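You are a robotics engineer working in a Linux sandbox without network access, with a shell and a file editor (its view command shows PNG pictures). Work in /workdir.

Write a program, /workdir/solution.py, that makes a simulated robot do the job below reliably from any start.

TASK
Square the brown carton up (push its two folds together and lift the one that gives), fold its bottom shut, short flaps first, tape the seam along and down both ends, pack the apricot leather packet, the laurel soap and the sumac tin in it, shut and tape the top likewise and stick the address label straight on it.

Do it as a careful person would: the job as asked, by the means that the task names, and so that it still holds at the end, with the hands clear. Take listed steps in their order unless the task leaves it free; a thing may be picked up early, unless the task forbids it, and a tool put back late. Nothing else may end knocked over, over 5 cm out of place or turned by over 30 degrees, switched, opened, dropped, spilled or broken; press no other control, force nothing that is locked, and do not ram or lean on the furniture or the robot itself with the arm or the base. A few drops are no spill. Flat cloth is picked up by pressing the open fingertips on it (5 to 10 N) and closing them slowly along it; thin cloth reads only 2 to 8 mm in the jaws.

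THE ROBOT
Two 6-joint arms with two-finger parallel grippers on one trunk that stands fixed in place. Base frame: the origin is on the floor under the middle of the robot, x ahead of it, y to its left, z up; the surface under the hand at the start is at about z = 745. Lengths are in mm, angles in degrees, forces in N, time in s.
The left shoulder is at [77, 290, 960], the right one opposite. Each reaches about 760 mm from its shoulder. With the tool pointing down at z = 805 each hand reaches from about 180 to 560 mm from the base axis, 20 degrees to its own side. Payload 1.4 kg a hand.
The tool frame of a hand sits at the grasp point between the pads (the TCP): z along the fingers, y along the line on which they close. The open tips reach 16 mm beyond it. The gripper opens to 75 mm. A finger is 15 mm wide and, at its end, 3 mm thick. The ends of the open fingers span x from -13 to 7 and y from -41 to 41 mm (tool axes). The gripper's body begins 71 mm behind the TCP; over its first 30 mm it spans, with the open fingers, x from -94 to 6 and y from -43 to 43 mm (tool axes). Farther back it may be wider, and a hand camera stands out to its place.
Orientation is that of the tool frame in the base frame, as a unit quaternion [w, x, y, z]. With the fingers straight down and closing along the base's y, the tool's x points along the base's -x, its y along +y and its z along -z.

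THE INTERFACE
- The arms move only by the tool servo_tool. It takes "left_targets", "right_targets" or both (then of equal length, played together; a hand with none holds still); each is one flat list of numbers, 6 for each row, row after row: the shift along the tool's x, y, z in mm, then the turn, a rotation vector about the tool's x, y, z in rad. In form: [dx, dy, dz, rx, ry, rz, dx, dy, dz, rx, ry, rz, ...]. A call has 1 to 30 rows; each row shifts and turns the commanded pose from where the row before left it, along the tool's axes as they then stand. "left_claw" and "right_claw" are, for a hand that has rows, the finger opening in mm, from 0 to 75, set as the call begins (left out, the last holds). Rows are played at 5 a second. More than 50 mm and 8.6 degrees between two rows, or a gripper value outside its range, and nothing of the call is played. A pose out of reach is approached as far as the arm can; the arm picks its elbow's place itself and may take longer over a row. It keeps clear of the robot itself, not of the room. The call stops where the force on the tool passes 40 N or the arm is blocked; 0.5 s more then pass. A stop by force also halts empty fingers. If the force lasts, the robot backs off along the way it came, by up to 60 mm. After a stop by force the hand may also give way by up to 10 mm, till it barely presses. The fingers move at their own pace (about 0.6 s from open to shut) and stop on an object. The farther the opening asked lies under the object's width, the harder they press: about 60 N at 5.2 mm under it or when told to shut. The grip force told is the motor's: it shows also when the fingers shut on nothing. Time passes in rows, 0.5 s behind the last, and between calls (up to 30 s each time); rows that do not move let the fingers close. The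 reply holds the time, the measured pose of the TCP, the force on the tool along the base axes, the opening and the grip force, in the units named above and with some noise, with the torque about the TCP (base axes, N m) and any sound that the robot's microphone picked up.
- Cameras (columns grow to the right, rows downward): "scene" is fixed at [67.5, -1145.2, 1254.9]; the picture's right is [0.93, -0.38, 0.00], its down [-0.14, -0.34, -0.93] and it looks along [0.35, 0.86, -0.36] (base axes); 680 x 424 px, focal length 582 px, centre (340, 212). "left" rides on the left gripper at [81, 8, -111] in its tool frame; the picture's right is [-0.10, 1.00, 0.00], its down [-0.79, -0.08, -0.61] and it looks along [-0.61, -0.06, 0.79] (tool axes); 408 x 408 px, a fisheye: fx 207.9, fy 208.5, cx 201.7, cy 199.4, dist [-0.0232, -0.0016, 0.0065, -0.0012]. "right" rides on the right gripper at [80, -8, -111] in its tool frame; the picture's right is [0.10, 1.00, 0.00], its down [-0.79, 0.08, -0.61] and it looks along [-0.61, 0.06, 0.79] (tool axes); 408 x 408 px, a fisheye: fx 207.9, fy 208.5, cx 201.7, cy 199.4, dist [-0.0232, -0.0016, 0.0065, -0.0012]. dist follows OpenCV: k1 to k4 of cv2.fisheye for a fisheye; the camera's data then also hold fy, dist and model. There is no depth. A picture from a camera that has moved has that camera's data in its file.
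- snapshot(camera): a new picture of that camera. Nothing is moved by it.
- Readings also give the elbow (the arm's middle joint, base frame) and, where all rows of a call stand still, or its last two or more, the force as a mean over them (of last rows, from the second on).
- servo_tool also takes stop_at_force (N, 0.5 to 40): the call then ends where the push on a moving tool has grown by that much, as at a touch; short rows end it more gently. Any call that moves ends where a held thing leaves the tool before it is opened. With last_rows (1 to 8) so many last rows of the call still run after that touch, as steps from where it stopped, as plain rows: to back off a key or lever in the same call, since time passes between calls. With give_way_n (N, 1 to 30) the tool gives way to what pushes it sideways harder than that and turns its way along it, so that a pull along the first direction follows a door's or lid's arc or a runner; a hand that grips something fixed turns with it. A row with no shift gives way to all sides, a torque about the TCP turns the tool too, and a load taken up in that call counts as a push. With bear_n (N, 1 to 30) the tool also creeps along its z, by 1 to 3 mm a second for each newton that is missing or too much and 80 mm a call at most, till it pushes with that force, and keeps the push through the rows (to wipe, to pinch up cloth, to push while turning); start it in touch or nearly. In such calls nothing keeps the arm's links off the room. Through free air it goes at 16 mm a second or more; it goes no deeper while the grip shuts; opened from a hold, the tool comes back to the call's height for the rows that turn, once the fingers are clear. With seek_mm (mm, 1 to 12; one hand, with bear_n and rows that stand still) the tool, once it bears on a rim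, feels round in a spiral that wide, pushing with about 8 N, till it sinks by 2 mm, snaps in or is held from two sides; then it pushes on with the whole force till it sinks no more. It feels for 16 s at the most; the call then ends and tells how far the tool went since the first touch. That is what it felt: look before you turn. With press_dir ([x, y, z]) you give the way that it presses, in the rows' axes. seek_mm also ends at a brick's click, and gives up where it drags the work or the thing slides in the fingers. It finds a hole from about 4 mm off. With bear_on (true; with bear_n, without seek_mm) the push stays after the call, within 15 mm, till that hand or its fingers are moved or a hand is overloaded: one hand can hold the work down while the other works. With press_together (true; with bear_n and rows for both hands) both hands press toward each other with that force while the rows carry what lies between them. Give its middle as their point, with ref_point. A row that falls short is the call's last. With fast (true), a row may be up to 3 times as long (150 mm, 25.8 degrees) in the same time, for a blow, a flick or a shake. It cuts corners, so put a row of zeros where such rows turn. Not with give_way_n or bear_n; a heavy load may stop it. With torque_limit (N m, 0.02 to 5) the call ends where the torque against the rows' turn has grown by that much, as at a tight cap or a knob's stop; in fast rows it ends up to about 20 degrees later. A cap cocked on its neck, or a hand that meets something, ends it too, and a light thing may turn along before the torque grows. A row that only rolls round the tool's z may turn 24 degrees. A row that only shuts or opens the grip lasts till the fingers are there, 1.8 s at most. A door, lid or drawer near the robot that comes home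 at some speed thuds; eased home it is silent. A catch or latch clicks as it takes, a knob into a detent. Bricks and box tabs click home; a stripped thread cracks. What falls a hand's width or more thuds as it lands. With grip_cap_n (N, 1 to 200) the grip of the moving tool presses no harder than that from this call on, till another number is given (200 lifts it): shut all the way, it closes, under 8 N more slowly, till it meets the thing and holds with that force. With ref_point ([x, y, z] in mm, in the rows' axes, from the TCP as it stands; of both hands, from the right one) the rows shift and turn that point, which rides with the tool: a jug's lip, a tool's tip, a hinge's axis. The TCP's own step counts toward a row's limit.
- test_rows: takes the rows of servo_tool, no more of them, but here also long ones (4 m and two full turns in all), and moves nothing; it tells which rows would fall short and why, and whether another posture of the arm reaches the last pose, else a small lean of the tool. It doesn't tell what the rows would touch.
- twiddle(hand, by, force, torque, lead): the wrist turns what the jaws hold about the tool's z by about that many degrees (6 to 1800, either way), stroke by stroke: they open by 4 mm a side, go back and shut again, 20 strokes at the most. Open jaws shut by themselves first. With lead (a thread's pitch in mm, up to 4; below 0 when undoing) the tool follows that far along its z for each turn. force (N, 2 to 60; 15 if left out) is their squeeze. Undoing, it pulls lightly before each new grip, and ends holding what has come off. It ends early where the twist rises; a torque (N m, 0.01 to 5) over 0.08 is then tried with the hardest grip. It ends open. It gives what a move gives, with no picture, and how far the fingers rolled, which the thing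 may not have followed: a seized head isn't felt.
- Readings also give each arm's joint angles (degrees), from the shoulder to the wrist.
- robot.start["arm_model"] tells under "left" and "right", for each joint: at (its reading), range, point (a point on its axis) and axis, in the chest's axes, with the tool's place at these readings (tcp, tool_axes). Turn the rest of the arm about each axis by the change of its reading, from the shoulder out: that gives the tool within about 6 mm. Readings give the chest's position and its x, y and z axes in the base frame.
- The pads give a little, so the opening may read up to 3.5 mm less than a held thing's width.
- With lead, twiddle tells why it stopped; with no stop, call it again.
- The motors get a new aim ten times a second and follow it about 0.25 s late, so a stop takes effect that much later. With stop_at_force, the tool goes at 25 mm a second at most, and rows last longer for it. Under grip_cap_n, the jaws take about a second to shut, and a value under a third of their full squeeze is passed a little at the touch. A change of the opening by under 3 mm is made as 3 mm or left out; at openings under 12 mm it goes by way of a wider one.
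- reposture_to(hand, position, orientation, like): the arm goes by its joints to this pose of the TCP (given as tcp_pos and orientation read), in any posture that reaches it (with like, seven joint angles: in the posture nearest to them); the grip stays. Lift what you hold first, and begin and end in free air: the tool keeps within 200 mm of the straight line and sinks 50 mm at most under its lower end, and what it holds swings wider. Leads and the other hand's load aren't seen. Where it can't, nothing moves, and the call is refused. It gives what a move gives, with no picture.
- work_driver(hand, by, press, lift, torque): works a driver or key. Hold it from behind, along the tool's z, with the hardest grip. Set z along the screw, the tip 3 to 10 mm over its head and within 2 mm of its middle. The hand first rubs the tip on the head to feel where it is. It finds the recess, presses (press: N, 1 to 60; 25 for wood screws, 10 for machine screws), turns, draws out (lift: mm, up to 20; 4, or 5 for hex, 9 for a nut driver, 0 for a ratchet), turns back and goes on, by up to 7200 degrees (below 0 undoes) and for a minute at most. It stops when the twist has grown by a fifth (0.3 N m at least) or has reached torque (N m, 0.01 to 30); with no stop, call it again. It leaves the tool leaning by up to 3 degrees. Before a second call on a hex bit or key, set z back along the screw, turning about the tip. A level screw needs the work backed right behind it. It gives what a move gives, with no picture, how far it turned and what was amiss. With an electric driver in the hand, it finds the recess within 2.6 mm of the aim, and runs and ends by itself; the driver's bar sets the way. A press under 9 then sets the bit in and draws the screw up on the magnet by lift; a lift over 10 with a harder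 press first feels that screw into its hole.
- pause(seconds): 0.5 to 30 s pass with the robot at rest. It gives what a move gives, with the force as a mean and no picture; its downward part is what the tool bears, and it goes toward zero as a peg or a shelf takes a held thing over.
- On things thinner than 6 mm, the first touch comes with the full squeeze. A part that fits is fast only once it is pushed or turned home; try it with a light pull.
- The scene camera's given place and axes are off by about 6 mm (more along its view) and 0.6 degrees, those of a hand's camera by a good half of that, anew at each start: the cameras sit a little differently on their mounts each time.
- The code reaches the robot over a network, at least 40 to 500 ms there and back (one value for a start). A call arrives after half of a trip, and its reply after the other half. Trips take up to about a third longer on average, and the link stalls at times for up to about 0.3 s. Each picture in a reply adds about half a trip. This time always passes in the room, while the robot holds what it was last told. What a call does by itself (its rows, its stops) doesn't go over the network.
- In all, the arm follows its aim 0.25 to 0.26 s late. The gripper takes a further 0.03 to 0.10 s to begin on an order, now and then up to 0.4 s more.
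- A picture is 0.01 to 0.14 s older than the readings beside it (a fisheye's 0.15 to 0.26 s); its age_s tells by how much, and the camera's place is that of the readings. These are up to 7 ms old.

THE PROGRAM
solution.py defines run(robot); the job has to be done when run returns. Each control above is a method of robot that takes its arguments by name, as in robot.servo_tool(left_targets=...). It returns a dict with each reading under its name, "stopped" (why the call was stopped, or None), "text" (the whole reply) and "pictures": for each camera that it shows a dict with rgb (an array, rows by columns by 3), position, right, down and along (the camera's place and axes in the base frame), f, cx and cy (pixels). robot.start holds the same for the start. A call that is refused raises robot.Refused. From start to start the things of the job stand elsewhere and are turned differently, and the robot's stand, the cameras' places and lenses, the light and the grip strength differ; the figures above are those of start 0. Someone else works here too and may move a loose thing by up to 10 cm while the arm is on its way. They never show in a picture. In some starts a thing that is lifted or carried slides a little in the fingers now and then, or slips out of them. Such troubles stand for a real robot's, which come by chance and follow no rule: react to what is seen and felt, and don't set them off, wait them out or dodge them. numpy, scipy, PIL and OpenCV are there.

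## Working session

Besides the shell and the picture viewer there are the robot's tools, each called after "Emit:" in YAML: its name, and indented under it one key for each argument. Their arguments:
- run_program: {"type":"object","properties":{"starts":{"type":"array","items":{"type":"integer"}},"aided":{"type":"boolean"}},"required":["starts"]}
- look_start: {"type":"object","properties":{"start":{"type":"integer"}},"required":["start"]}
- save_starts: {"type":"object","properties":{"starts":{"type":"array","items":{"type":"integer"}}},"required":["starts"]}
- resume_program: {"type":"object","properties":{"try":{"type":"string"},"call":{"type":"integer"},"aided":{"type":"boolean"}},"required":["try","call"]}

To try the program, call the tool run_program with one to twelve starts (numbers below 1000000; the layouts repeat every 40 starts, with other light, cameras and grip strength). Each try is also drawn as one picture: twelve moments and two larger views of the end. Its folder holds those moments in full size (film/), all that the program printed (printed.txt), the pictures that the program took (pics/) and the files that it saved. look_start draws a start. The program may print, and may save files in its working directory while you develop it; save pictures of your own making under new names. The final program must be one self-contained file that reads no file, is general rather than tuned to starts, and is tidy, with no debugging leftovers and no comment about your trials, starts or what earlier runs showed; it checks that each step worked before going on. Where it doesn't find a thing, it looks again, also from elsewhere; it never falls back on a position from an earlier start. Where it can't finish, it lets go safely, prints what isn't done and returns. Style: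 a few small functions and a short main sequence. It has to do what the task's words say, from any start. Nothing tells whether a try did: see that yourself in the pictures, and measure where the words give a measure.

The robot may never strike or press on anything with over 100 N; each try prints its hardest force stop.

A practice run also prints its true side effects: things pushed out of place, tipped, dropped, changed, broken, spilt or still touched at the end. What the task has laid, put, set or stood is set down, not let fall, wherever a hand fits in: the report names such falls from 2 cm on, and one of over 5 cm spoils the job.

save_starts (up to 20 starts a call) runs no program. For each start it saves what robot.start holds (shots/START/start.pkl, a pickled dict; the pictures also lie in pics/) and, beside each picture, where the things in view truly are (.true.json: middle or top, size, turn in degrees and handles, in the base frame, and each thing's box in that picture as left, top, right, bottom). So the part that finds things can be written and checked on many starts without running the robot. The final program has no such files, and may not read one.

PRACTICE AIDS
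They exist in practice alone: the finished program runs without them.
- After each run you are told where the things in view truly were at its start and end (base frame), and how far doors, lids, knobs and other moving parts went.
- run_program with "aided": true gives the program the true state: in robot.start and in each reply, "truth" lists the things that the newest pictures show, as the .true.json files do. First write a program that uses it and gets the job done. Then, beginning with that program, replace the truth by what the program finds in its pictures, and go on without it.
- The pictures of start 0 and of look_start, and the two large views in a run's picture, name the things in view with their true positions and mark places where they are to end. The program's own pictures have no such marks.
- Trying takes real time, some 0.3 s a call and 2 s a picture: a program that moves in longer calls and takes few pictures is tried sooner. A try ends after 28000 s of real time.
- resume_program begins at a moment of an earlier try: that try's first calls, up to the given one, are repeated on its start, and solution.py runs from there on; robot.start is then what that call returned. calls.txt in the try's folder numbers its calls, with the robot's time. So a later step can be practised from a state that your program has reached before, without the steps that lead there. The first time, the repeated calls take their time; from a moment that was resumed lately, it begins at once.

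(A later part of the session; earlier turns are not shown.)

Emit:
run_program:
  starts: [42,44,45,130,93,56,58,59,67,118,168,261]
  aided: true

```text
start 42: the program ran to its end; ended at 1941 s after 769 calls; force stops 0; side effects: none; picture: runs/091_start42/film.png
truly, at the start (base frame, mm): apricot leather packet middle [303.0, 278.0, 760.0], turned -106.0 degrees; brown carton inside top [369.0, -52.0, 823.0], turned -91.0 degrees; laurel soap middle [296.0, -395.0, 766.0], turned -81.0 degrees; sumac tin middle [396.0, -386.0, 763.0], turned -85.0 degrees; address label middle [436.0, 240.0, 825.0], turned -106.0 degrees; brown carton left bottom flap middle [329.0, -16.0, 753.0], turned to 0.0 degrees (shut 90.0, open 0.0); brown carton front bottom flap middle [324.0, -51.0, 747.0], turned to 0.0 degrees (shut 90.0, open 0.0); brown carton back bottom flap middle [321.0, -201.0, 756.0], turned to 0.0 degrees (shut 90.0, open 0.0); brown carton left wall middle [419.0, -18.0, 753.0], turned to 2.0 degrees (shut 90.0, open 0.0); brown carton right bottom flap middle [324.0, -236.0, 749.0], turned to -0.0 degrees (shut 90.0, open 0.0); brown carton back wall middle [415.0, -203.0, 756.0], turned to 178.0 degrees (shut 90.0, open 0.0); label tray middle [395.0, 252.0, 751.0], turned -106.0 degrees; label feeder middle [468.0, 231.0, 787.0], turned -106.0 degrees; brown carton right wall middle [414.0, -239.0, 749.0], turned to 2.0 degrees (shut 90.0, open 0.0); brown carton left top flap middle [509.0, -21.0, 753.0], turned to 0.0 degrees (shut 90.0, open 0.0); brown carton back top flap middle [508.0, -206.0, 756.0], turned to 0.0 degrees (shut 90.0, open 0.0)
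truly, at the end (base frame, mm): brown carton middle [477.0, -118.0, 802.0], turned -161.0 degrees; address label middle [431.0, -8.0, 860.0], turned -72.0 degrees; brown carton left top flap middle [520.0, -24.0, 847.0], turned to 100.8 degrees (shut 90.0, open 0.0); brown carton back top flap middle [434.0, -10.0, 858.0], turned to 90.5 degrees (shut 90.0, open 0.0); brown carton front top flap middle [465.0, -82.0, 858.0], turned to 90.5 degrees (shut 90.0, open 0.0); brown carton left wall middle [555.0, -10.0, 802.0], turned to 87.5 degrees (shut 90.0, open 0.0); brown carton back wall middle [422.0, 26.0, 802.0], turned to 92.5 degrees (shut 90.0, open 0.0); brown carton right top flap middle [379.0, -68.0, 849.0], turned to 97.1 degrees (shut 90.0, open 0.0); brown carton right wall middle [344.0, -82.0, 802.0], turned to 87.5 degrees (shut 90.0, open 0.0); carton leaflet middle [726.0, -112.0, 878.0], turned -83.0 degrees; balcony door left sash middle [539.0, 541.0, 1107.0], slid to 0.0 (shut 0.0, open 600.0); label feeder middle [468.0, 231.0, 787.0], turned -106.0 degrees; label tray middle [395.0, 252.0, 751.0], turned -106.0 degrees
truly, parts that move: brown carton left bottom flap turns from 90 (shut) to 0 (open) degrees: 0 at the start, 0 to 151.6 on the way, 89.7 at the end; brown carton front bottom flap turns from 90 (shut) to 0 (open) degrees: 0 at the start, 0 to 90.4 on the way, 90 at the end; brown carton back bottom flap turns from 90 (shut) to 0 (open) degrees: 0 at the start, -59.8 to 90.6 on the way, 90 at the end; brown carton left wall turns from 90 (shut) to 0 (open) degrees: 2 at the start, 2 to 135 on the way, 87.5 at the end; brown carton right bottom flap turns from 90 (shut) to 0 (open) degrees: -0 at the start, -0 to 163.8 on the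 way, 89.7 at the end; brown carton back wall turns from 90 (shut) to 0 (open) degrees: 178 at the start, 45 to 178 on the way, 92.5 at the end; brown carton right wall turns from 90 (shut) to 0 (open) degrees: 2 at the start, 2 to 135 on the way, 87.5 at the end; brown carton left top flap turns from 90 (shut) to 0 (open) degrees: 0 at the start, -2.6 to 165.7 on the way, 100.8 at the end
760 Done.

start 44: the program ran to its end; ended at 1660 s after 774 calls; force stops 0; side effects: none; picture: runs/091_start44/film.png
truly, at the start (base frame, mm): apricot leather packet middle [354.0, 259.0, 760.0], turned -79.0 degrees; brown carton inside top [401.0, -6.0, 823.0], turned -103.0 degrees; laurel soap middle [389.0, -330.0, 766.0], turned -92.0 degrees; sumac tin middle [488.0, -339.0, 763.0], turned -96.0 degrees; address label middle [490.0, 286.0, 825.0], turned -79.0 degrees; brown carton back bottom flap middle [325.0, -142.0, 756.0], turned to 0.0 degrees (shut 90.0, open 0.0); brown carton right bottom flap middle [321.0, -177.0, 749.0], turned to -0.0 degrees (shut 90.0, open 0.0); brown carton back wall middle [416.0, -163.0, 756.0], turned to 178.0 degrees (shut 90.0, open 0.0); brown carton left bottom flap middle [370.0, 38.0, 753.0], turned to 0.0 degrees (shut 90.0, open 0.0); brown carton right wall middle [408.0, -197.0, 749.0], turned to 2.0 degrees (shut 90.0, open 0.0); brown carton front bottom flap middle [358.0, 4.0, 747.0], turned to 0.0 degrees (shut 90.0, open 0.0); brown carton left wall middle [457.0, 18.0, 753.0], turned to 2.0 degrees (shut 90.0, open 0.0); brown carton back top flap middle [508.0, -184.0, 756.0], turned to 0.0 degrees (shut 90.0, open 0.0); label tray middle [448.0, 277.0, 751.0], turned -79.0 degrees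; brown carton right top flap middle [496.0, -217.0, 749.0], turned to -0.0 degrees (shut 90.0, open 0.0); label feeder middle [522.0, 292.0, 787.0], turned -79.0 degrees
truly, at the end (base frame, mm): brown carton middle [461.0, -135.0, 802.0], turned -162.0 degrees; address label middle [420.0, -28.0, 860.0], turned -70.0 degrees; brown carton back top flap middle [419.0, -27.0, 858.0], turned to 90.4 degrees (shut 90.0, open 0.0); brown carton front top flap middle [449.0, -98.0, 858.0], turned to 90.4 degrees (shut 90.0, open 0.0); brown carton right top flap middle [363.0, -85.0, 851.0], turned to 95.1 degrees (shut 90.0, open 0.0); brown carton left top flap middle [505.0, -41.0, 850.0], turned to 96.7 degrees (shut 90.0, open 0.0); brown carton back wall middle [407.0, 9.0, 802.0], turned to 92.5 degrees (shut 90.0, open 0.0); brown carton left wall middle [540.0, -27.0, 802.0], turned to 87.5 degrees (shut 90.0, open 0.0); brown carton right wall middle [328.0, -98.0, 802.0], turned to 87.5 degrees (shut 90.0, open 0.0); label feeder middle [522.0, 292.0, 787.0], turned -79.0 degrees; label tray middle [448.0, 278.0, 751.0], turned -79.0 degrees; balcony door left sash middle [589.0, 541.0, 1107.0], slid to 0.0 (shut 0.0, open 600.0); carton leaflet middle [755.0, -183.0, 878.0], turned -86.0 degrees
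truly, parts that move: brown carton back bottom flap turns from 90 (shut) to 0 (open) degrees: 0 at the start, -60 to 90.6 on the way, 90 at the end; brown carton right bottom flap turns from 90 (shut) to 0 (open) degrees: -0 at the start, -0 to 163.5 on the way, 89.7 at the end; brown carton back wall turns from 90 (shut) to 0 (open) degrees: 178 at the start, 45 to 178 on the way, 92.5 at the end; brown carton left bottom flap turns from 90 (shut) to 0 (open) degrees: 0 at the start, 0 to 155.2 on the way, 89.7 at the end; brown carton right wall turns from 90 (shut) to 0 (open) degrees: 2 at the start, 2 to 135 on the way, 87.5 at the end; brown carton front bottom flap turns from 90 (shut) to 0 (open) degrees: 0 at the start, 0 to 90.4 on the way, 90 at the end; brown carton left wall turns from 90 (shut) to 0 (open) degrees: 2 at the start, 2 to 135 on the way, 87.5 at the end; brown carton back top flap turns from 90 (shut) to 0 (open) degrees: 0 at the start, -7.6 to 90.5 on the way, 90.4 at the end
767 Done.

start 45: the program ran to its end; ended at 1954 s after 771 calls; force stops 0; side effects: none; picture: runs/091_start45/film.png
truly, at the start (base frame, mm): apricot leather packet middle [489.0, 293.0, 760.0], turned -98.0 degrees; laurel soap middle [362.0, -362.0, 766.0], turned -88.0 degrees; sumac tin middle [462.0, -364.0, 763.0], turned -92.0 degrees; address label middle [625.0, 275.0, 825.0], turned -98.0 degrees; brown carton back bottom flap middle [377.0, -209.0, 756.0], turned to 0.0 degrees (shut 90.0, open 0.0); brown carton left bottom flap middle [356.0, -25.0, 753.0], turned to 0.0 degrees (shut 90.0, open 0.0); brown carton front bottom flap middle [357.0, -60.0, 747.0], turned to 0.0 degrees (shut 90.0, open 0.0); brown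 carton back wall middle [470.0, -196.0, 756.0], turned to 178.0 degrees (shut 90.0, open 0.0); brown carton left wall middle [445.0, -12.0, 753.0], turned to 2.0 degrees (shut 90.0, open 0.0); brown carton back top flap middle [563.0, -183.0, 756.0], turned to 0.0 degrees (shut 90.0, open 0.0); brown carton left top flap middle [534.0, 0.0, 753.0], turned to 0.0 degrees (shut 90.0, open 0.0); brown carton front top flap middle [542.0, -34.0, 747.0], turned to 0.0 degrees (shut 90.0, open 0.0); tape gun tray middle [423.0, -448.0, 751.0], turned -92.0 degrees; red tape gun middle [420.0, -492.0, 779.0], turned -2.0 degrees
truly, at the end (base frame, mm): brown carton middle [439.0, -143.0, 802.0], turned -167.0 degrees; address label middle [408.0, -34.0, 861.0], turned -76.0 degrees; brown carton left top flap middle [491.0, -54.0, 849.0], turned to 97.8 degrees (shut 90.0, open 0.0); brown carton front top flap middle [431.0, -106.0, 858.0], turned to 90.4 degrees (shut 90.0, open 0.0); brown carton back top flap middle [407.0, -33.0, 858.0], turned to 90.4 degrees (shut 90.0, open 0.0); brown carton left wall middle [527.0, -44.0, 802.0], turned to 87.5 degrees (shut 90.0, open 0.0); brown carton back wall middle [398.0, 5.0, 802.0], turned to 92.5 degrees (shut 90.0, open 0.0); brown carton right top flap middle [346.0, -85.0, 851.0], turned to 94.2 degrees (shut 90.0, open 0.0); brown carton right wall middle [310.0, -95.0, 802.0], turned to 87.5 degrees (shut 90.0, open 0.0); balcony door left sash middle [589.0, 541.0, 1107.0], slid to 0.0 (shut 0.0, open 600.0); label tray middle [583.0, 280.0, 751.0], turned -98.0 degrees; carton leaflet middle [806.0, -143.0, 878.0], turned -76.0 degrees; label feeder middle [658.0, 270.0, 787.0], turned -98.0 degrees; tape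 gun tray middle [423.0, -449.0, 751.0], turned -92.0 degrees
truly, parts that move: brown carton back bottom flap turns from 90 (shut) to 0 (open) degrees: 0 at the start, -59.5 to 90.5 on the way, 90 at the end; brown carton left bottom flap turns from 90 (shut) to 0 (open) degrees: 0 at the start, 0 to 157.5 on the way, 89.7 at the end; brown carton front bottom flap turns from 90 (shut) to 0 (open) degrees: 0 at the start, 0 to 90.4 on the way, 90 at the end; brown carton back wall turns from 90 (shut) to 0 (open) degrees: 178 at the start, 45 to 178 on the way, 92.5 at the end; brown carton left wall turns from 90 (shut) to 0 (open) degrees: 2 at the start, 2 to 135 on the way, 87.5 at the end; brown carton back top flap turns from 90 (shut) to 0 (open) degrees: 0 at the start, -8 to 90.4 on the way, 90.4 at the end; brown carton left top flap turns from 90 (shut) to 0 (open) degrees: 0 at the start, -3.4 to 160.8 on the way, 97.8 at the end; brown carton front top flap turns from 90 (shut) to 0 (open) degrees: 0 at the start, -0.9 to 90.5 on the way, 90.4 at the end
761 Done.

start 130: the program ran to its end; ended at 1778 s after 770 calls; force stops 0; side effects: none; picture: runs/091_start130/film.png
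truly, at the start (base frame, mm): apricot leather packet middle [448.0, 409.0, 760.0], turned 125.0 degrees; brown carton inside top [376.0, -12.0, 823.0], turned -93.0 degrees; laurel soap middle [427.0, -319.0, 766.0], turned -90.0 degrees; sumac tin middle [527.0, -324.0, 763.0], turned -94.0 degrees; address label middle [335.0, 330.0, 825.0], turned 125.0 degrees; brown carton back bottom flap middle [325.0, -160.0, 756.0], turned to 0.0 degrees (shut 90.0, open 0.0); brown carton right bottom flap middle [328.0, -195.0, 749.0], turned to -0.0 degrees (shut 90.0, open 0.0); brown carton left bottom flap middle [338.0, 25.0, 753.0], turned to 0.0 degrees (shut 90.0, open 0.0); brown carton back wall middle [419.0, -164.0, 756.0], turned to 178.0 degrees (shut 90.0, open 0.0); brown carton front bottom flap middle [332.0, -10.0, 747.0], turned to 0.0 degrees (shut 90.0, open 0.0); label feeder middle [308.0, 312.0, 787.0], turned 125.0 degrees; brown carton left wall middle [428.0, 21.0, 753.0], turned to 2.0 degrees (shut 90.0, open 0.0); brown carton back top flap middle [513.0, -169.0, 756.0], turned to 0.0 degrees (shut 90.0, open 0.0); brown carton right top flap middle [507.0, -203.0, 749.0], turned to -0.0 degrees (shut 90.0, open 0.0); brown carton left top flap middle [517.0, 16.0, 753.0], turned to 0.0 degrees (shut 90.0, open 0.0); brown carton front top flap middle [520.0, -19.0, 747.0], turned to 0.0 degrees (shut 90.0, open 0.0)
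truly, at the end (base frame, mm): brown carton middle [486.0, -121.0, 802.0], turned -167.0 degrees; address label middle [452.0, -10.0, 861.0], turned 104.0 degrees; brown carton back top flap middle [453.0, -10.0, 858.0], turned to 90.5 degrees (shut 90.0, open 0.0); brown carton left top flap middle [538.0, -31.0, 848.0], turned to 99.6 degrees (shut 90.0, open 0.0); brown carton front top flap middle [477.0, -84.0, 858.0], turned to 90.5 degrees (shut 90.0, open 0.0); brown carton back wall middle [444.0, 27.0, 802.0], turned to 92.6 degrees (shut 90.0, open 0.0); brown carton left wall middle [574.0, -21.0, 802.0], turned to 87.4 degrees (shut 90.0, open 0.0); brown carton right top flap middle [393.0, -62.0, 850.0], turned to 96.6 degrees (shut 90.0, open 0.0); brown carton right wall middle [356.0, -73.0, 802.0], turned to 87.4 degrees (shut 90.0, open 0.0); carton leaflet middle [718.0, 0.0, 878.0], turned -83.0 degrees; label feeder middle [308.0, 311.0, 787.0], turned 125.0 degrees; label tray middle [370.0, 355.0, 751.0], turned 125.0 degrees; balcony door left sash middle [539.0, 591.0, 1107.0], slid to 0.0 (shut 0.0, open 600.0); tape gun tray middle [485.0, -407.0, 751.0], turned -94.0 degrees
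truly, parts that move: brown carton back bottom flap turns from 90 (shut) to 0 (open) degrees: 0 at the start, -59.6 to 90.5 on the way, 90 at the end; brown carton right bottom flap turns from 90 (shut) to 0 (open) degrees: -0 at the start, -0 to 160.8 on the way, 89.7 at the end; brown carton left bottom flap turns from 90 (shut) to 0 (open) degrees: 0 at the start, 0 to 157 on the way, 89.7 at the end; brown carton back wall turns from 90 (shut) to 0 (open) degrees: 178 at the start, 45 to 178 on the way, 92.6 at the end; brown carton front bottom flap turns from 90 (shut) to 0 (open) degrees: 0 at the start, 0 to 90.5 on the way, 90 at the end; brown carton left wall turns from 90 (shut) to 0 (open) degrees: 2 at the start, 2 to 135 on the way, 87.4 at the end; brown carton back top flap turns from 90 (shut) to 0 (open) degrees: 0 at the start, -7.8 to 90.5 on the way, 90.5 at the end; brown carton right top flap turns from 90 (shut) to 0 (open) degrees: -0 at the start, -0 to 158.7 on the way, 96.6 at the end
761 Done.

start 93: the program ran to its end; ended at 1673 s after 780 calls; force stops 0; side effects: none; picture: runs/091_start93/film.png
truly, at the start (base frame, mm): apricot leather packet middle [555.0, 328.0, 760.0], turned 111.0 degrees; brown carton inside top [395.0, 10.0, 823.0], turned -108.0 degrees; laurel soap middle [347.0, -355.0, 766.0], turned -84.0 degrees; sumac tin middle [446.0, -349.0, 763.0], turned -88.0 degrees; address label middle [427.0, 278.0, 825.0], turned 111.0 degrees; brown carton back bottom flap middle [307.0, -118.0, 756.0], turned to 0.0 degrees (shut 90.0, open 0.0); brown carton left bottom flap middle [368.0, 56.0, 753.0], turned to 0.0 degrees (shut 90.0, open 0.0); brown carton front bottom flap middle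 [353.0, 24.0, 747.0], turned to 0.0 degrees (shut 90.0, open 0.0); brown carton back wall middle [396.0, -147.0, 756.0], turned to 178.0 degrees (shut 90.0, open 0.0); label feeder middle [396.0, 266.0, 787.0], turned 111.0 degrees; brown carton left wall middle [454.0, 28.0, 753.0], turned to 2.0 degrees (shut 90.0, open 0.0); brown carton back top flap middle [485.0, -177.0, 756.0], turned to 0.0 degrees (shut 90.0, open 0.0); brown carton front top flap middle [532.0, -34.0, 747.0], turned to 0.0 degrees (shut 90.0, open 0.0); label tray middle [467.0, 294.0, 751.0], turned 111.0 degrees; brown carton left top flap middle [539.0, 0.0, 753.0], turned to 0.0 degrees (shut 90.0, open 0.0)
truly, at the end (base frame, mm): address label middle [434.0, -15.0, 860.0], turned 104.0 degrees; brown carton back top flap middle [435.0, -18.0, 858.0], turned to 90.5 degrees (shut 90.0, open 0.0); brown carton right top flap middle [374.0, -71.0, 849.0], turned to 97.5 degrees (shut 90.0, open 0.0); brown carton front top flap middle [459.0, -92.0, 858.0], turned to 90.4 degrees (shut 90.0, open 0.0); brown carton back wall middle [426.0, 19.0, 802.0], turned to 92.5 degrees (shut 90.0, open 0.0); brown carton left top flap middle [519.0, -39.0, 849.0], turned to 97.2 degrees (shut 90.0, open 0.0); brown carton right wall middle [338.0, -81.0, 802.0], turned to 87.5 degrees (shut 90.0, open 0.0); brown carton left wall middle [556.0, -29.0, 802.0], turned to 87.5 degrees (shut 90.0, open 0.0); label feeder middle [396.0, 266.0, 787.0], turned 111.0 degrees; label tray middle [467.0, 293.0, 751.0], turned 111.0 degrees; balcony door left sash middle [589.0, 541.0, 1107.0], slid to 0.0 (shut 0.0, open 600.0); carton leaflet middle [744.0, -181.0, 878.0], turned -92.0 degrees
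truly, parts that move: brown carton back bottom flap turns from 90 (shut) to 0 (open) degrees: 0 at the start, -61.2 to 90.5 on the way, 90 at the end; brown carton left bottom flap turns from 90 (shut) to 0 (open) degrees: 0 at the start, 0 to 158 on the way, 89.7 at the end; brown carton front bottom flap turns from 90 (shut) to 0 (open) degrees: 0 at the start, 0 to 90.5 on the way, 90 at the end; brown carton back wall turns from 90 (shut) to 0 (open) degrees: 178 at the start, 45 to 178 on the way, 92.5 at the end; brown carton left wall turns from 90 (shut) to 0 (open) degrees: 2 at the start, 2 to 135 on the way, 87.5 at the end; brown carton back top flap turns from 90 (shut) to 0 (open) degrees: 0 at the start, -7.7 to 90.5 on the way, 90.5 at the end; brown carton front top flap turns from 90 (shut) to 0 (open) degrees: 0 at the start, -0.7 to 90.5 on the way, 90.4 at the end; brown carton left top flap turns from 90 (shut) to 0 (open) degrees: 0 at the start, -4.4 to 159.8 on the way, 97.2 at the end
772 Done.

start 56: the program ran to its end; ended at 1760 s after 768 calls; force stops 0; side effects: none; picture: runs/091_start56/film.png
truly, at the start (base frame, mm): apricot leather packet middle [512.0, 205.0, 760.0], turned 25.0 degrees; brown carton inside top [447.0, -25.0, 823.0], turned -102.0 degrees; laurel soap middle [419.0, -349.0, 766.0], turned -99.0 degrees; sumac tin middle [517.0, -369.0, 763.0], turned -103.0 degrees; address label middle [454.0, 330.0, 825.0], turned 25.0 degrees; label feeder middle [440.0, 360.0, 787.0], turned 25.0 degrees; red tape gun middle [452.0, -487.0, 779.0], turned -13.0 degrees; tape gun tray middle [464.0, -444.0, 751.0], turned -103.0 degrees; balcony door left sash middle [589.0, 541.0, 1107.0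], slid to 0.0 (shut 0.0, open 600.0); label tray middle [472.0, 291.0, 751.0], turned 25.0 degrees; brown carton right bottom flap middle [368.0, -197.0, 749.0], turned to -0.0 degrees (shut 90.0, open 0.0); brown carton right wall middle [456.0, -216.0, 749.0], turned to 2.0 degrees (shut 90.0, open 0.0); brown carton back bottom flap middle [372.0, -162.0, 756.0], turned to 0.0 degrees (shut 90.0, open 0.0); brown carton back wall middle [463.0, -182.0, 756.0], turned to 178.0 degrees (shut 90.0, open 0.0)
truly, at the end (base frame, mm): brown carton middle [448.0, -143.0, 802.0], turned -164.0 degrees; address label middle [408.0, -33.0, 861.0], turned -75.0 degrees; brown carton left top flap middle [495.0, -51.0, 852.0], turned to 93.8 degrees (shut 90.0, open 0.0); brown carton back top flap middle [410.0, -34.0, 858.0], turned to 90.5 degrees (shut 90.0, open 0.0); brown carton front top flap middle [437.0, -106.0, 858.0], turned to 90.3 degrees (shut 90.0, open 0.0); brown carton left wall middle [531.0, -39.0, 802.0], turned to 87.5 degrees (shut 90.0, open 0.0); brown carton back wall middle [399.0, 3.0, 802.0], turned to 92.5 degrees (shut 90.0, open 0.0); brown carton right top flap middle [352.0, -89.0, 850.0], turned to 96.5 degrees (shut 90.0, open 0.0); brown carton front bottom flap middle [437.0, -106.0, 747.0], turned to 90.0 degrees (shut 90.0, open 0.0); brown carton right wall middle [316.0, -101.0, 802.0], turned to 87.5 degrees (shut 90.0, open 0.0); label feeder middle [440.0, 360.0, 787.0], turned 25.0 degrees; label tray middle [472.0, 291.0, 751.0], turned 25.0 degrees; balcony door left sash middle [589.0, 541.0, 1107.0], slid to 0.0 (shut 0.0, open 600.0); carton leaflet middle [780.0, -68.0, 878.0], turned -91.0 degrees
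truly, parts that move: balcony door left sash slides from 0 (shut) to 600 (open) mm: 0 at the start, 0 to 0 on the way, 0 at the end; brown carton right bottom flap turns from 90 (shut) to 0 (open) degrees: -0 at the start, -0 to 158.2 on the way, 90 at the end; brown carton right wall turns from 90 (shut) to 0 (open) degrees: 2 at the start, 2 to 135 on the way, 87.5 at the end; brown carton back bottom flap turns from 90 (shut) to 0 (open) degrees: 0 at the start, -58 to 90.5 on the way, 90 at the end; brown carton back wall turns from 90 (shut) to 0 (open) degrees: 178 at the start, 45 to 178 on the way, 92.5 at the end; brown carton left bottom flap turns from 90 (shut) to 0 (open) degrees: 0 at the start, 0 to 155 on the way, 89.7 at the end; brown carton front bottom flap turns from 90 (shut) to 0 (open) degrees: 0 at the start, 0 to 90.4 on the way, 90 at the end; brown carton left wall turns from 90 (shut) to 0 (open) degrees: 2 at the start, 2 to 135 on the way, 87.5 at the end
760 Done.

start 58: the program ran to its end; ended at 1703 s after 767 calls; force stops 0; side effects: none; picture: runs/091_start58/film.png
truly, at the start (base frame, mm): apricot leather packet middle [364.0, 280.0, 760.0], turned -90.0 degrees; brown carton inside top [400.0, 2.0, 823.0], turned -90.0 degrees; laurel soap middle [399.0, -299.0, 766.0], turned -88.0 degrees; sumac tin middle [499.0, -301.0, 763.0], turned -92.0 degrees; address label middle [502.0, 279.0, 825.0], turned -90.0 degrees; brown carton back bottom flap middle [356.0, -147.0, 756.0], turned to 0.0 degrees (shut 90.0, open 0.0); brown carton left bottom flap middle [360.0, 38.0, 753.0], turned to 0.0 degrees (shut 90.0, open 0.0); brown carton right bottom flap middle [360.0, -183.0, 749.0],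 turned to -0.0 degrees (shut 90.0, open 0.0); brown carton front bottom flap middle [356.0, 2.0, 747.0], turned to 0.0 degrees (shut 90.0, open 0.0); brown carton back wall middle [450.0, -148.0, 756.0], turned to 178.0 degrees (shut 90.0, open 0.0); brown carton left wall middle [450.0, 38.0, 753.0], turned to 2.0 degrees (shut 90.0, open 0.0); label tray middle [459.0, 279.0, 751.0], turned -90.0 degrees; brown carton back top flap middle [544.0, -148.0, 756.0], turned to 0.0 degrees (shut 90.0, open 0.0); brown carton left top flap middle [540.0, 37.0, 753.0], turned to 0.0 degrees (shut 90.0, open 0.0); brown carton right top flap middle [540.0, -183.0, 749.0], turned to -0.0 degrees (shut 90.0, open 0.0); label feeder middle [535.0, 279.0, 787.0], turned -90.0 degrees
truly, at the end (base frame, mm): brown carton middle [489.0, -120.0, 802.0], turned -164.0 degrees; address label middle [451.0, -9.0, 860.0], turned -77.0 degrees; brown carton left top flap middle [536.0, -28.0, 849.0], turned to 97.6 degrees (shut 90.0, open 0.0); brown carton back top flap middle [451.0, -10.0, 858.0], turned to 90.5 degrees (shut 90.0, open 0.0); brown carton front top flap middle [479.0, -83.0, 858.0], turned to 90.4 degrees (shut 90.0, open 0.0); brown carton left wall middle [572.0, -16.0, 802.0], turned to 87.4 degrees (shut 90.0, open 0.0); brown carton back wall middle [441.0, 26.0, 802.0], turned to 92.6 degrees (shut 90.0, open 0.0); brown carton right top flap middle [393.0, -66.0, 850.0], turned to 95.8 degrees (shut 90.0, open 0.0); brown carton right wall middle [357.0, -78.0, 802.0], turned to 87.4 degrees (shut 90.0, open 0.0); label tray middle [459.0, 279.0, 751.0], turned -90.0 degrees; label feeder middle [535.0, 279.0, 787.0], turned -90.0 degrees; balcony door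 left sash middle [589.0, 541.0, 1107.0], slid to 0.0 (shut 0.0, open 600.0); carton leaflet middle [795.0, -149.0, 878.0], turned -83.0 degrees; tape gun tray middle [461.0, -385.0, 751.0], turned -92.0 degrees; red tape gun middle [457.0, -430.0, 779.0], turned -3.0 degrees
truly, parts that move: brown carton back bottom flap turns from 90 (shut) to 0 (open) degrees: 0 at the start, -59.8 to 90.5 on the way, 90 at the end; brown carton left bottom flap turns from 90 (shut) to 0 (open) degrees: 0 at the start, 0 to 155.4 on the way, 89.7 at the end; brown carton right bottom flap turns from 90 (shut) to 0 (open) degrees: -0 at the start, -0.1 to 161.1 on the way, 89.7 at the end; brown carton front bottom flap turns from 90 (shut) to 0 (open) degrees: 0 at the start, 0 to 90.5 on the way, 90 at the end; brown carton back wall turns from 90 (shut) to 0 (open) degrees: 178 at the start, 45 to 178 on the way, 92.6 at the end; brown carton left wall turns from 90 (shut) to 0 (open) degrees: 2 at the start, 2 to 135 on the way, 87.4 at the end; brown carton back top flap turns from 90 (shut) to 0 (open) degrees: 0 at the start, -8 to 90.5 on the way, 90.5 at the end; brown carton left top flap turns from 90 (shut) to 0 (open) degrees: 0 at the start, -2 to 160.5 on the way, 97.6 at the end
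760 Done.

start 59: the program ran to its end; ended at 1900 s after 771 calls; force stops 0; side effects: none; picture: runs/091_start59/film.png
truly, at the start (base frame, mm): apricot leather packet middle [358.0, 205.0, 760.0], turned -5.0 degrees; brown carton inside top [354.0, -42.0, 823.0], turned -67.0 degrees; laurel soap middle [395.0, -375.0, 766.0], turned -85.0 degrees; sumac tin middle [495.0, -371.0, 763.0], turned -89.0 degrees; address label middle [370.0, 342.0, 825.0], turned -5.0 degrees; brown carton back bottom flap middle [373.0, -197.0, 756.0], turned to 0.0 degrees (shut 90.0, open 0.0); brown carton front bottom flap middle [313.0, -60.0, 747.0], turned to 0.0 degrees (shut 90.0, open 0.0); brown carton left bottom flap middle [303.0, -26.0, 753.0], turned to 0.0 degrees (shut 90.0, open 0.0); brown carton right bottom flap middle [391.0, -228.0, 749.0], turned to -0.0 degrees (shut 90.0, open 0.0); brown carton left wall middle [385.0, 10.0, 753.0], turned to 2.0 degrees (shut 90.0, open 0.0); brown carton back wall middle [459.0, -160.0, 756.0], turned to 178.0 degrees (shut 90.0, open 0.0); brown carton left top flap middle [468.0, 46.0, 753.0], turned to 0.0 degrees (shut 90.0, open 0.0); brown carton back top flap middle [545.0, -123.0, 756.0], turned to 0.0 degrees (shut 90.0, open 0.0); label tray middle [366.0, 300.0, 751.0], turned -5.0 degrees; label feeder middle [373.0, 375.0, 787.0], turned -5.0 degrees; tape gun tray middle [462.0, -457.0, 751.0], turned -89.0 degrees
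truly, at the end (base frame, mm): brown carton middle [489.0, -113.0, 802.0], turned -165.0 degrees; address label middle [450.0, -2.0, 860.0], turned -71.0 degrees; brown carton front top flap middle [479.0, -76.0, 858.0], turned to 90.4 degrees (shut 90.0, open 0.0); brown carton left top flap middle [537.0, -22.0, 850.0], turned to 96.8 degrees (shut 90.0, open 0.0); brown carton back top flap middle [452.0, -4.0, 858.0], turned to 90.5 degrees (shut 90.0, open 0.0); brown carton right top flap middle [393.0, -58.0, 848.0], turned to 99.0 degrees (shut 90.0, open 0.0); brown carton left wall middle [573.0, -10.0, 802.0], turned to 87.4 degrees (shut 90.0, open 0.0); brown carton right wall middle [357.0, -69.0, 802.0], turned to 87.4 degrees (shut 90.0, open 0.0); brown carton back wall middle [442.0, 33.0, 802.0], turned to 92.6 degrees (shut 90.0, open 0.0); label feeder middle [374.0, 375.0, 787.0], turned -5.0 degrees; label tray middle [367.0, 299.0, 751.0], turned -5.0 degrees; balcony door left sash middle [589.0, 541.0, 1107.0], slid to 0.0 (shut 0.0, open 600.0); carton leaflet middle [778.0, -6.0, 878.0], turned -96.0 degrees; tape gun tray middle [462.0, -457.0, 751.0], turned -89.0 degrees; red tape gun middle [459.0, -505.0, 779.0], turned 2.0 degrees; pane tray middle [500.0, -403.0, 595.0], turned -90.0 degrees
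truly, parts that move: brown carton back bottom flap turns from 90 (shut) to 0 (open) degrees: 0 at the start, -58.1 to 90.5 on the way, 90 at the end; brown carton front bottom flap turns from 90 (shut) to 0 (open) degrees: 0 at the start, 0 to 90.5 on the way, 90 at the end; brown carton left bottom flap turns from 90 (shut) to 0 (open) degrees: 0 at the start, 0 to 157.3 on the way, 89.7 at the end; brown carton right bottom flap turns from 90 (shut) to 0 (open) degrees: -0 at the start, -0 to 160.4 on the way, 89.7 at the end; brown carton left wall turns from 90 (shut) to 0 (open) degrees: 2 at the start, 2 to 135 on the way, 87.4 at the end; brown carton back wall turns from 90 (shut) to 0 (open) degrees: 178 at the start, 45 to 178 on the way, 92.6 at the end; brown carton left top flap turns from 90 (shut) to 0 (open) degrees: 0 at the start, -3.7 to 159.2 on the way, 96.8 at the end; brown carton back top flap turns from 90 (shut) to 0 (open) degrees: 0 at the start, -8.2 to 90.6 on the way, 90.5 at the end
760 Done.

start 67: the program ran to its end; ended at 1970 s after 793 calls; force stops 0; side effects: none; picture: runs/091_start67/film.png
truly, at the start (base frame, mm): apricot leather packet middle [483.0, 296.0, 760.0], turned -88.0 degrees; brown carton inside top [342.0, 9.0, 823.0], turned -100.0 degrees; laurel soap middle [374.0, -347.0, 766.0], turned -79.0 degrees; sumac tin middle [473.0, -333.0, 763.0], turned -83.0 degrees; address label middle [621.0, 300.0, 825.0], turned -88.0 degrees; brown carton back bottom flap middle [274.0, -132.0, 756.0], turned to 0.0 degrees (shut 90.0, open 0.0); brown carton left bottom flap middle [308.0, 50.0, 753.0], turned to 0.0 degrees (shut 90.0, open 0.0); brown carton front bottom flap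 middle [299.0, 16.0, 747.0], turned to 0.0 degrees (shut 90.0, open 0.0); brown carton back wall middle [366.0, -147.0, 756.0], turned to 178.0 degrees (shut 90.0, open 0.0); brown carton left wall middle [397.0, 35.0, 753.0], turned to 2.0 degrees (shut 90.0, open 0.0); brown carton right wall middle [360.0, -182.0, 749.0], turned to 2.0 degrees (shut 90.0, open 0.0); brown carton back top flap middle [459.0, -163.0, 756.0], turned to 0.0 degrees (shut 90.0, open 0.0); brown carton left top flap middle [486.0, 20.0, 753.0], turned to 0.0 degrees (shut 90.0, open 0.0); brown carton right top flap middle [449.0, -197.0, 749.0], turned to -0.0 degrees (shut 90.0, open 0.0); brown carton front top flap middle [484.0, -15.0, 747.0], turned to 0.0 degrees (shut 90.0, open 0.0)
truly, at the end (base frame, mm): brown carton middle [448.0, -140.0, 802.0], turned -163.0 degrees; address label middle [411.0, -30.0, 861.0], turned -73.0 degrees; brown carton back top flap middle [409.0, -31.0, 858.0], turned to 90.4 degrees (shut 90.0, open 0.0); brown carton right top flap middle [352.0, -87.0, 852.0], turned to 93.5 degrees (shut 90.0, open 0.0); brown carton front top flap middle [437.0, -104.0, 858.0], turned to 90.5 degrees (shut 90.0, open 0.0); brown carton back wall middle [398.0, 5.0, 802.0], turned to 92.5 degrees (shut 90.0, open 0.0); brown carton left top flap middle [494.0, -47.0, 848.0], turned to 99.0 degrees (shut 90.0, open 0.0); brown carton right wall middle [316.0, -100.0, 802.0], turned to 87.5 degrees (shut 90.0, open 0.0); brown carton left wall middle [530.0, -35.0, 802.0], turned to 87.5 degrees (shut 90.0, open 0.0); balcony door left sash middle [589.0, 541.0, 1107.0], slid to 0.0 (shut 0.0, open 600.0); label tray middle [578.0, 298.0, 751.0], turned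 -88.0 degrees; label feeder middle [654.0, 301.0, 787.0], turned -88.0 degrees; carton leaflet middle [805.0, -61.0, 878.0], turned -97.0 degrees; tape gun tray middle [449.0, -422.0, 751.0], turned -83.0 degrees
truly, parts that move: brown carton back bottom flap turns from 90 (shut) to 0 (open) degrees: 0 at the start, -59.3 to 90.5 on the way, 90 at the end; brown carton left bottom flap turns from 90 (shut) to 0 (open) degrees: 0 at the start, 0 to 152.9 on the way, 89.7 at the end; brown carton front bottom flap turns from 90 (shut) to 0 (open) degrees: 0 at the start, 0 to 90.4 on the way, 90 at the end; brown carton back wall turns from 90 (shut) to 0 (open) degrees: 178 at the start, 45 to 178 on the way, 92.5 at the end; brown carton left wall turns from 90 (shut) to 0 (open) degrees: 2 at the start, 2 to 135 on the way, 87.5 at the end; brown carton right wall turns from 90 (shut) to 0 (open) degrees: 2 at the start, 2 to 135 on the way, 87.5 at the end; brown carton back top flap turns from 90 (shut) to 0 (open) degrees: 0 at the start, -8 to 90.4 on the way, 90.4 at the end; brown carton left top flap turns from 90 (shut) to 0 (open) degrees: 0 at the start, -2.6 to 162.8 on the way, 99 at the end
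786 Done.

start 118: the program ran to its end; ended at 1743 s after 776 calls; force stops 0; side effects: none; picture: runs/091_start118/film.png
truly, at the start (base frame, mm): brown carton middle [394.0, -48.0, 747.0], turned -87.0 degrees; apricot leather packet middle [585.0, 323.0, 760.0], turned 99.0 degrees; brown carton inside top [344.0, -50.0, 823.0], turned -87.0 degrees; laurel soap middle [428.0, -367.0, 766.0], turned -87.0 degrees; sumac tin middle [528.0, -366.0, 763.0], turned -91.0 degrees; address label middle [449.0, 301.0, 825.0], turned 99.0 degrees; label feeder middle [416.0, 296.0, 787.0], turned 99.0 degrees; red tape gun middle [489.0, -495.0, 779.0], turned -1.0 degrees; balcony door left sash middle [589.0, 541.0, 1107.0], slid to 0.0 (shut 0.0, open 600.0); tape gun tray middle [491.0, -451.0, 751.0], turned -91.0 degrees; label tray middle [491.0, 308.0, 751.0], turned 99.0 degrees; brown carton back bottom flap middle [307.0, -202.0, 756.0], turned to 0.0 degrees (shut 90.0, open 0.0); brown carton back wall middle [400.0, -198.0, 756.0], turned to 178.0 degrees (shut 90.0, open 0.0); brown carton back top flap middle [494.0, -194.0, 756.0], turned to 0.0 degrees (shut 90.0, open 0.0)
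truly, at the end (base frame, mm): brown carton middle [474.0, -135.0, 802.0], turned -166.0 degrees; address label middle [440.0, -22.0, 860.0], turned 105.0 degrees; brown carton left top flap middle [524.0, -45.0, 850.0], turned to 96.9 degrees (shut 90.0, open 0.0); brown carton back top flap middle [439.0, -24.0, 858.0], turned to 90.5 degrees (shut 90.0, open 0.0); brown carton front top flap middle [464.0, -98.0, 858.0], turned to 90.4 degrees (shut 90.0, open 0.0); brown carton left wall middle [560.0, -34.0, 802.0], turned to 87.5 degrees (shut 90.0, open 0.0); brown carton back wall middle [430.0, 13.0, 802.0], turned to 92.5 degrees (shut 90.0, open 0.0); brown carton right top flap middle [380.0, -78.0, 850.0], turned to 96.3 degrees (shut 90.0, open 0.0); brown carton right wall middle [343.0, -88.0, 802.0], turned to 87.5 degrees (shut 90.0, open 0.0); label feeder middle [416.0, 296.0, 787.0], turned 99.0 degrees; label tray middle [491.0, 308.0, 751.0], turned 99.0 degrees; balcony door left sash middle [589.0, 541.0, 1107.0], slid to 0.0 (shut 0.0, open 600.0); carton leaflet middle [789.0, -165.0, 878.0], turned -89.0 degrees
truly, parts that move: balcony door left sash slides from 0 (shut) to 600 (open) mm: 0 at the start, 0 to 0 on the way, 0 at the end; brown carton back bottom flap turns from 90 (shut) to 0 (open) degrees: 0 at the start, -59.5 to 90.5 on the way, 90 at the end; brown carton back wall turns from 90 (shut) to 0 (open) degrees: 178 at the start, 45 to 178 on the way, 92.5 at the end; brown carton back top flap turns from 90 (shut) to 0 (open) degrees: 0 at the start, -8 to 90.5 on the way, 90.5 at the end; brown carton left wall turns from 90 (shut) to 0 (open) degrees: 2 at the start, 2 to 135 on the way, 87.5 at the end; brown carton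 left top flap turns from 90 (shut) to 0 (open) degrees: 0 at the start, -3.9 to 163.4 on the way, 96.9 at the end; brown carton front top flap turns from 90 (shut) to 0 (open) degrees: 0 at the start, -0.6 to 90.5 on the way, 90.4 at the end; brown carton left bottom flap turns from 90 (shut) to 0 (open) degrees: 0 at the start, 0 to 156.6 on the way, 89.7 at the end
766 Done.

start 168: the program ran to its end; ended at 1896 s after 836 calls; force stops 0; side effects: none; picture: runs/091_start168/film.png
truly, at the start (base frame, mm): apricot leather packet middle [429.0, 305.0, 760.0], turned 84.0 degrees; brown carton inside top [348.0, -10.0, 823.0], turned -77.0 degrees; laurel soap middle [475.0, -489.0, 766.0], turned 117.0 degrees; sumac tin middle [383.0, -529.0, 763.0], turned 113.0 degrees; address label middle [291.0, 319.0, 825.0], turned 84.0 degrees; brown carton back bottom flap middle [340.0, -166.0, 756.0], turned to 0.0 degrees (shut 90.0, open 0.0); brown carton right bottom flap middle [352.0, -199.0, 749.0], turned to -0.0 degrees (shut 90.0, open 0.0); brown carton left bottom flap middle [301.0, 15.0, 753.0], turned to 0.0 degrees (shut 90.0, open 0.0); brown carton back wall middle [431.0, -144.0, 756.0], turned to 178.0 degrees (shut 90.0, open 0.0); brown carton front bottom flap middle [305.0, -20.0, 747.0], turned to 0.0 degrees (shut 90.0, open 0.0); brown carton right wall middle [439.0, -178.0, 749.0], turned to 2.0 degrees (shut 90.0, open 0.0); brown carton left wall middle [388.0, 36.0, 753.0], turned to 2.0 degrees (shut 90.0, open 0.0); red tape gun middle [367.0, -395.0, 779.0], turned -157.0 degrees; label feeder middle [259.0, 322.0, 787.0], turned 84.0 degrees; brown carton right top flap middle [527.0, -157.0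, 749.0], turned to -0.0 degrees (shut 90.0, open 0.0); brown carton back top flap middle [522.0, -122.0, 756.0], turned to 0.0 degrees (shut 90.0, open 0.0)
truly, at the end (base frame, mm): brown carton middle [468.0, -135.0, 802.0], turned -165.0 degrees; address label middle [434.0, -25.0, 860.0], turned -75.0 degrees; brown carton front top flap middle [458.0, -98.0, 858.0], turned to 90.6 degrees (shut 90.0, open 0.0); brown carton right top flap middle [375.0, -79.0, 849.0], turned to 97.3 degrees (shut 90.0, open 0.0); brown carton back top flap middle [435.0, -24.0, 858.0], turned to 90.6 degrees (shut 90.0, open 0.0); brown carton left top flap middle [518.0, -43.0, 849.0], turned to 97.0 degrees (shut 90.0, open 0.0); brown carton right wall middle [338.0, -90.0, 802.0], turned to 88.7 degrees (shut 90.0, open 0.0); brown carton left wall middle [555.0, -33.0, 802.0], turned to 88.7 degrees (shut 90.0, open 0.0); brown carton back wall middle [426.0, 13.0, 802.0], turned to 91.3 degrees (shut 90.0, open 0.0); label tray middle [334.0, 314.0, 751.0], turned 84.0 degrees; balcony door left sash middle [539.0, 541.0, 1107.0], slid to 0.0 (shut 0.0, open 600.0); carton leaflet middle [746.0, -110.0, 878.0], turned -98.0 degrees; red tape gun middle [362.0, -396.0, 779.0], turned -158.0 degrees; tape gun tray middle [383.0, -437.0, 751.0], turned 113.0 degrees
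truly, parts that move: brown carton back bottom flap turns from 90 (shut) to 0 (open) degrees: 0 at the start, -59 to 90.7 on the way, 90 at the end; brown carton right bottom flap turns from 90 (shut) to 0 (open) degrees: -0 at the start, -0 to 159.7 on the way, 89.7 at the end; brown carton left bottom flap turns from 90 (shut) to 0 (open) degrees: 0 at the start, 0 to 157.8 on the way, 89.7 at the end; brown carton back wall turns from 90 (shut) to 0 (open) degrees: 178 at the start, 45 to 178 on the way, 91.3 at the end; brown carton front bottom flap turns from 90 (shut) to 0 (open) degrees: 0 at the start, 0 to 90.6 on the way, 90 at the end; brown carton right wall turns from 90 (shut) to 0 (open) degrees: 2 at the start, 2 to 135 on the way, 88.7 at the end; brown carton left wall turns from 90 (shut) to 0 (open) degrees: 2 at the start, 2 to 135 on the way, 88.7 at the end; brown carton right top flap turns from 90 (shut) to 0 (open) degrees: -0 at the start, -0 to 159.9 on the way, 97.3 at the end
826 Done.

start 261: the program ran to its end; ended at 2210 s after 1015 calls; force stops 0; side effects: none; picture: runs/091_start261/film.png
truly, at the start (base frame, mm): apricot leather packet middle [682.0, 570.0, 760.0], turned 102.0 degrees; brown carton inside top [440.0, 234.0, 823.0], turned -115.0 degrees; laurel soap middle [504.0, -294.0, 766.0], turned 86.0 degrees; sumac tin middle [405.0, -283.0, 763.0], turned 82.0 degrees; address label middle [547.0, 541.0, 825.0], turned 102.0 degrees; red tape gun middle [458.0, -159.0, 779.0], turned 172.0 degrees; tape gun tray middle [451.0, -203.0, 751.0], turned 82.0 degrees; label feeder middle [515.0, 534.0, 787.0], turned 102.0 degrees; brown carton left bottom flap middle [419.0, 283.0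, 753.0], turned to 0.0 degrees (shut 90.0, open 0.0); brown carton front bottom flap middle [400.0, 253.0, 747.0], turned to 0.0 degrees (shut 90.0, open 0.0)
truly, at the end (base frame, mm): brown carton middle [437.0, 1.0, 802.0], turned -162.0 degrees; address label middle [391.0, 109.0, 860.0], turned -74.0 degrees; brown carton back top flap middle [395.0, 108.0, 858.0], turned to 90.4 degrees (shut 90.0, open 0.0); brown carton right top flap middle [339.0, 51.0, 851.0], turned to 94.6 degrees (shut 90.0, open 0.0); brown carton front top flap middle [425.0, 37.0, 858.0], turned to 90.5 degrees (shut 90.0, open 0.0); brown carton back wall middle [383.0, 144.0, 802.0], turned to 92.5 degrees (shut 90.0, open 0.0); brown carton right wall middle [304.0, 37.0, 802.0], turned to 87.5 degrees (shut 90.0, open 0.0); brown carton left top flap middle [481.0, 94.0, 848.0], turned to 100.0 degrees (shut 90.0, open 0.0); brown carton left wall middle [516.0, 108.0, 802.0], turned to 87.5 degrees (shut 90.0, open 0.0); label feeder middle [521.0, 535.0, 787.0], turned 103.0 degrees; red tape gun middle [462.0, -167.0, 779.0], turned -177.0 degrees; tape gun tray middle [457.0, -204.0, 751.0], turned 84.0 degrees; label tray middle [596.0, 553.0, 751.0], turned 104.0 degrees
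truly, parts that move: brown carton left bottom flap turns from 90 (shut) to 0 (open) degrees: 0 at the start, -0.9 to 158.3 on the way, 89.7 at the end; brown carton front bottom flap turns from 90 (shut) to 0 (open) degrees: 0 at the start, 0 to 90.5 on the way, 90 at the end; brown carton back wall turns from 90 (shut) to 0 (open) degrees: 178 at the start, 45 to 178 on the way, 92.5 at the end; brown carton right wall turns from 90 (shut) to 0 (open) degrees: 2 at the start, 2 to 135 on the way, 87.5 at the end; brown carton back top flap turns from 90 (shut) to 0 (open) degrees: 0 at the start, -8 to 90.4 on the way, 90.4 at the end; brown carton back bottom flap turns from 90 (shut) to 0 (open) degrees: 0 at the start, -55.7 to 90.6 on the way, 90 at the end; brown carton right bottom flap turns from 90 (shut) to 0 (open) degrees: -0 at the start, -0.1 to 161.9 on the way, 89.7 at the end; brown carton front top flap turns from 90 (shut) to 0 (open) degrees: 0 at the start, -1.1 to 90.6 on the way, 90.5 at the end
1006 Done.
```

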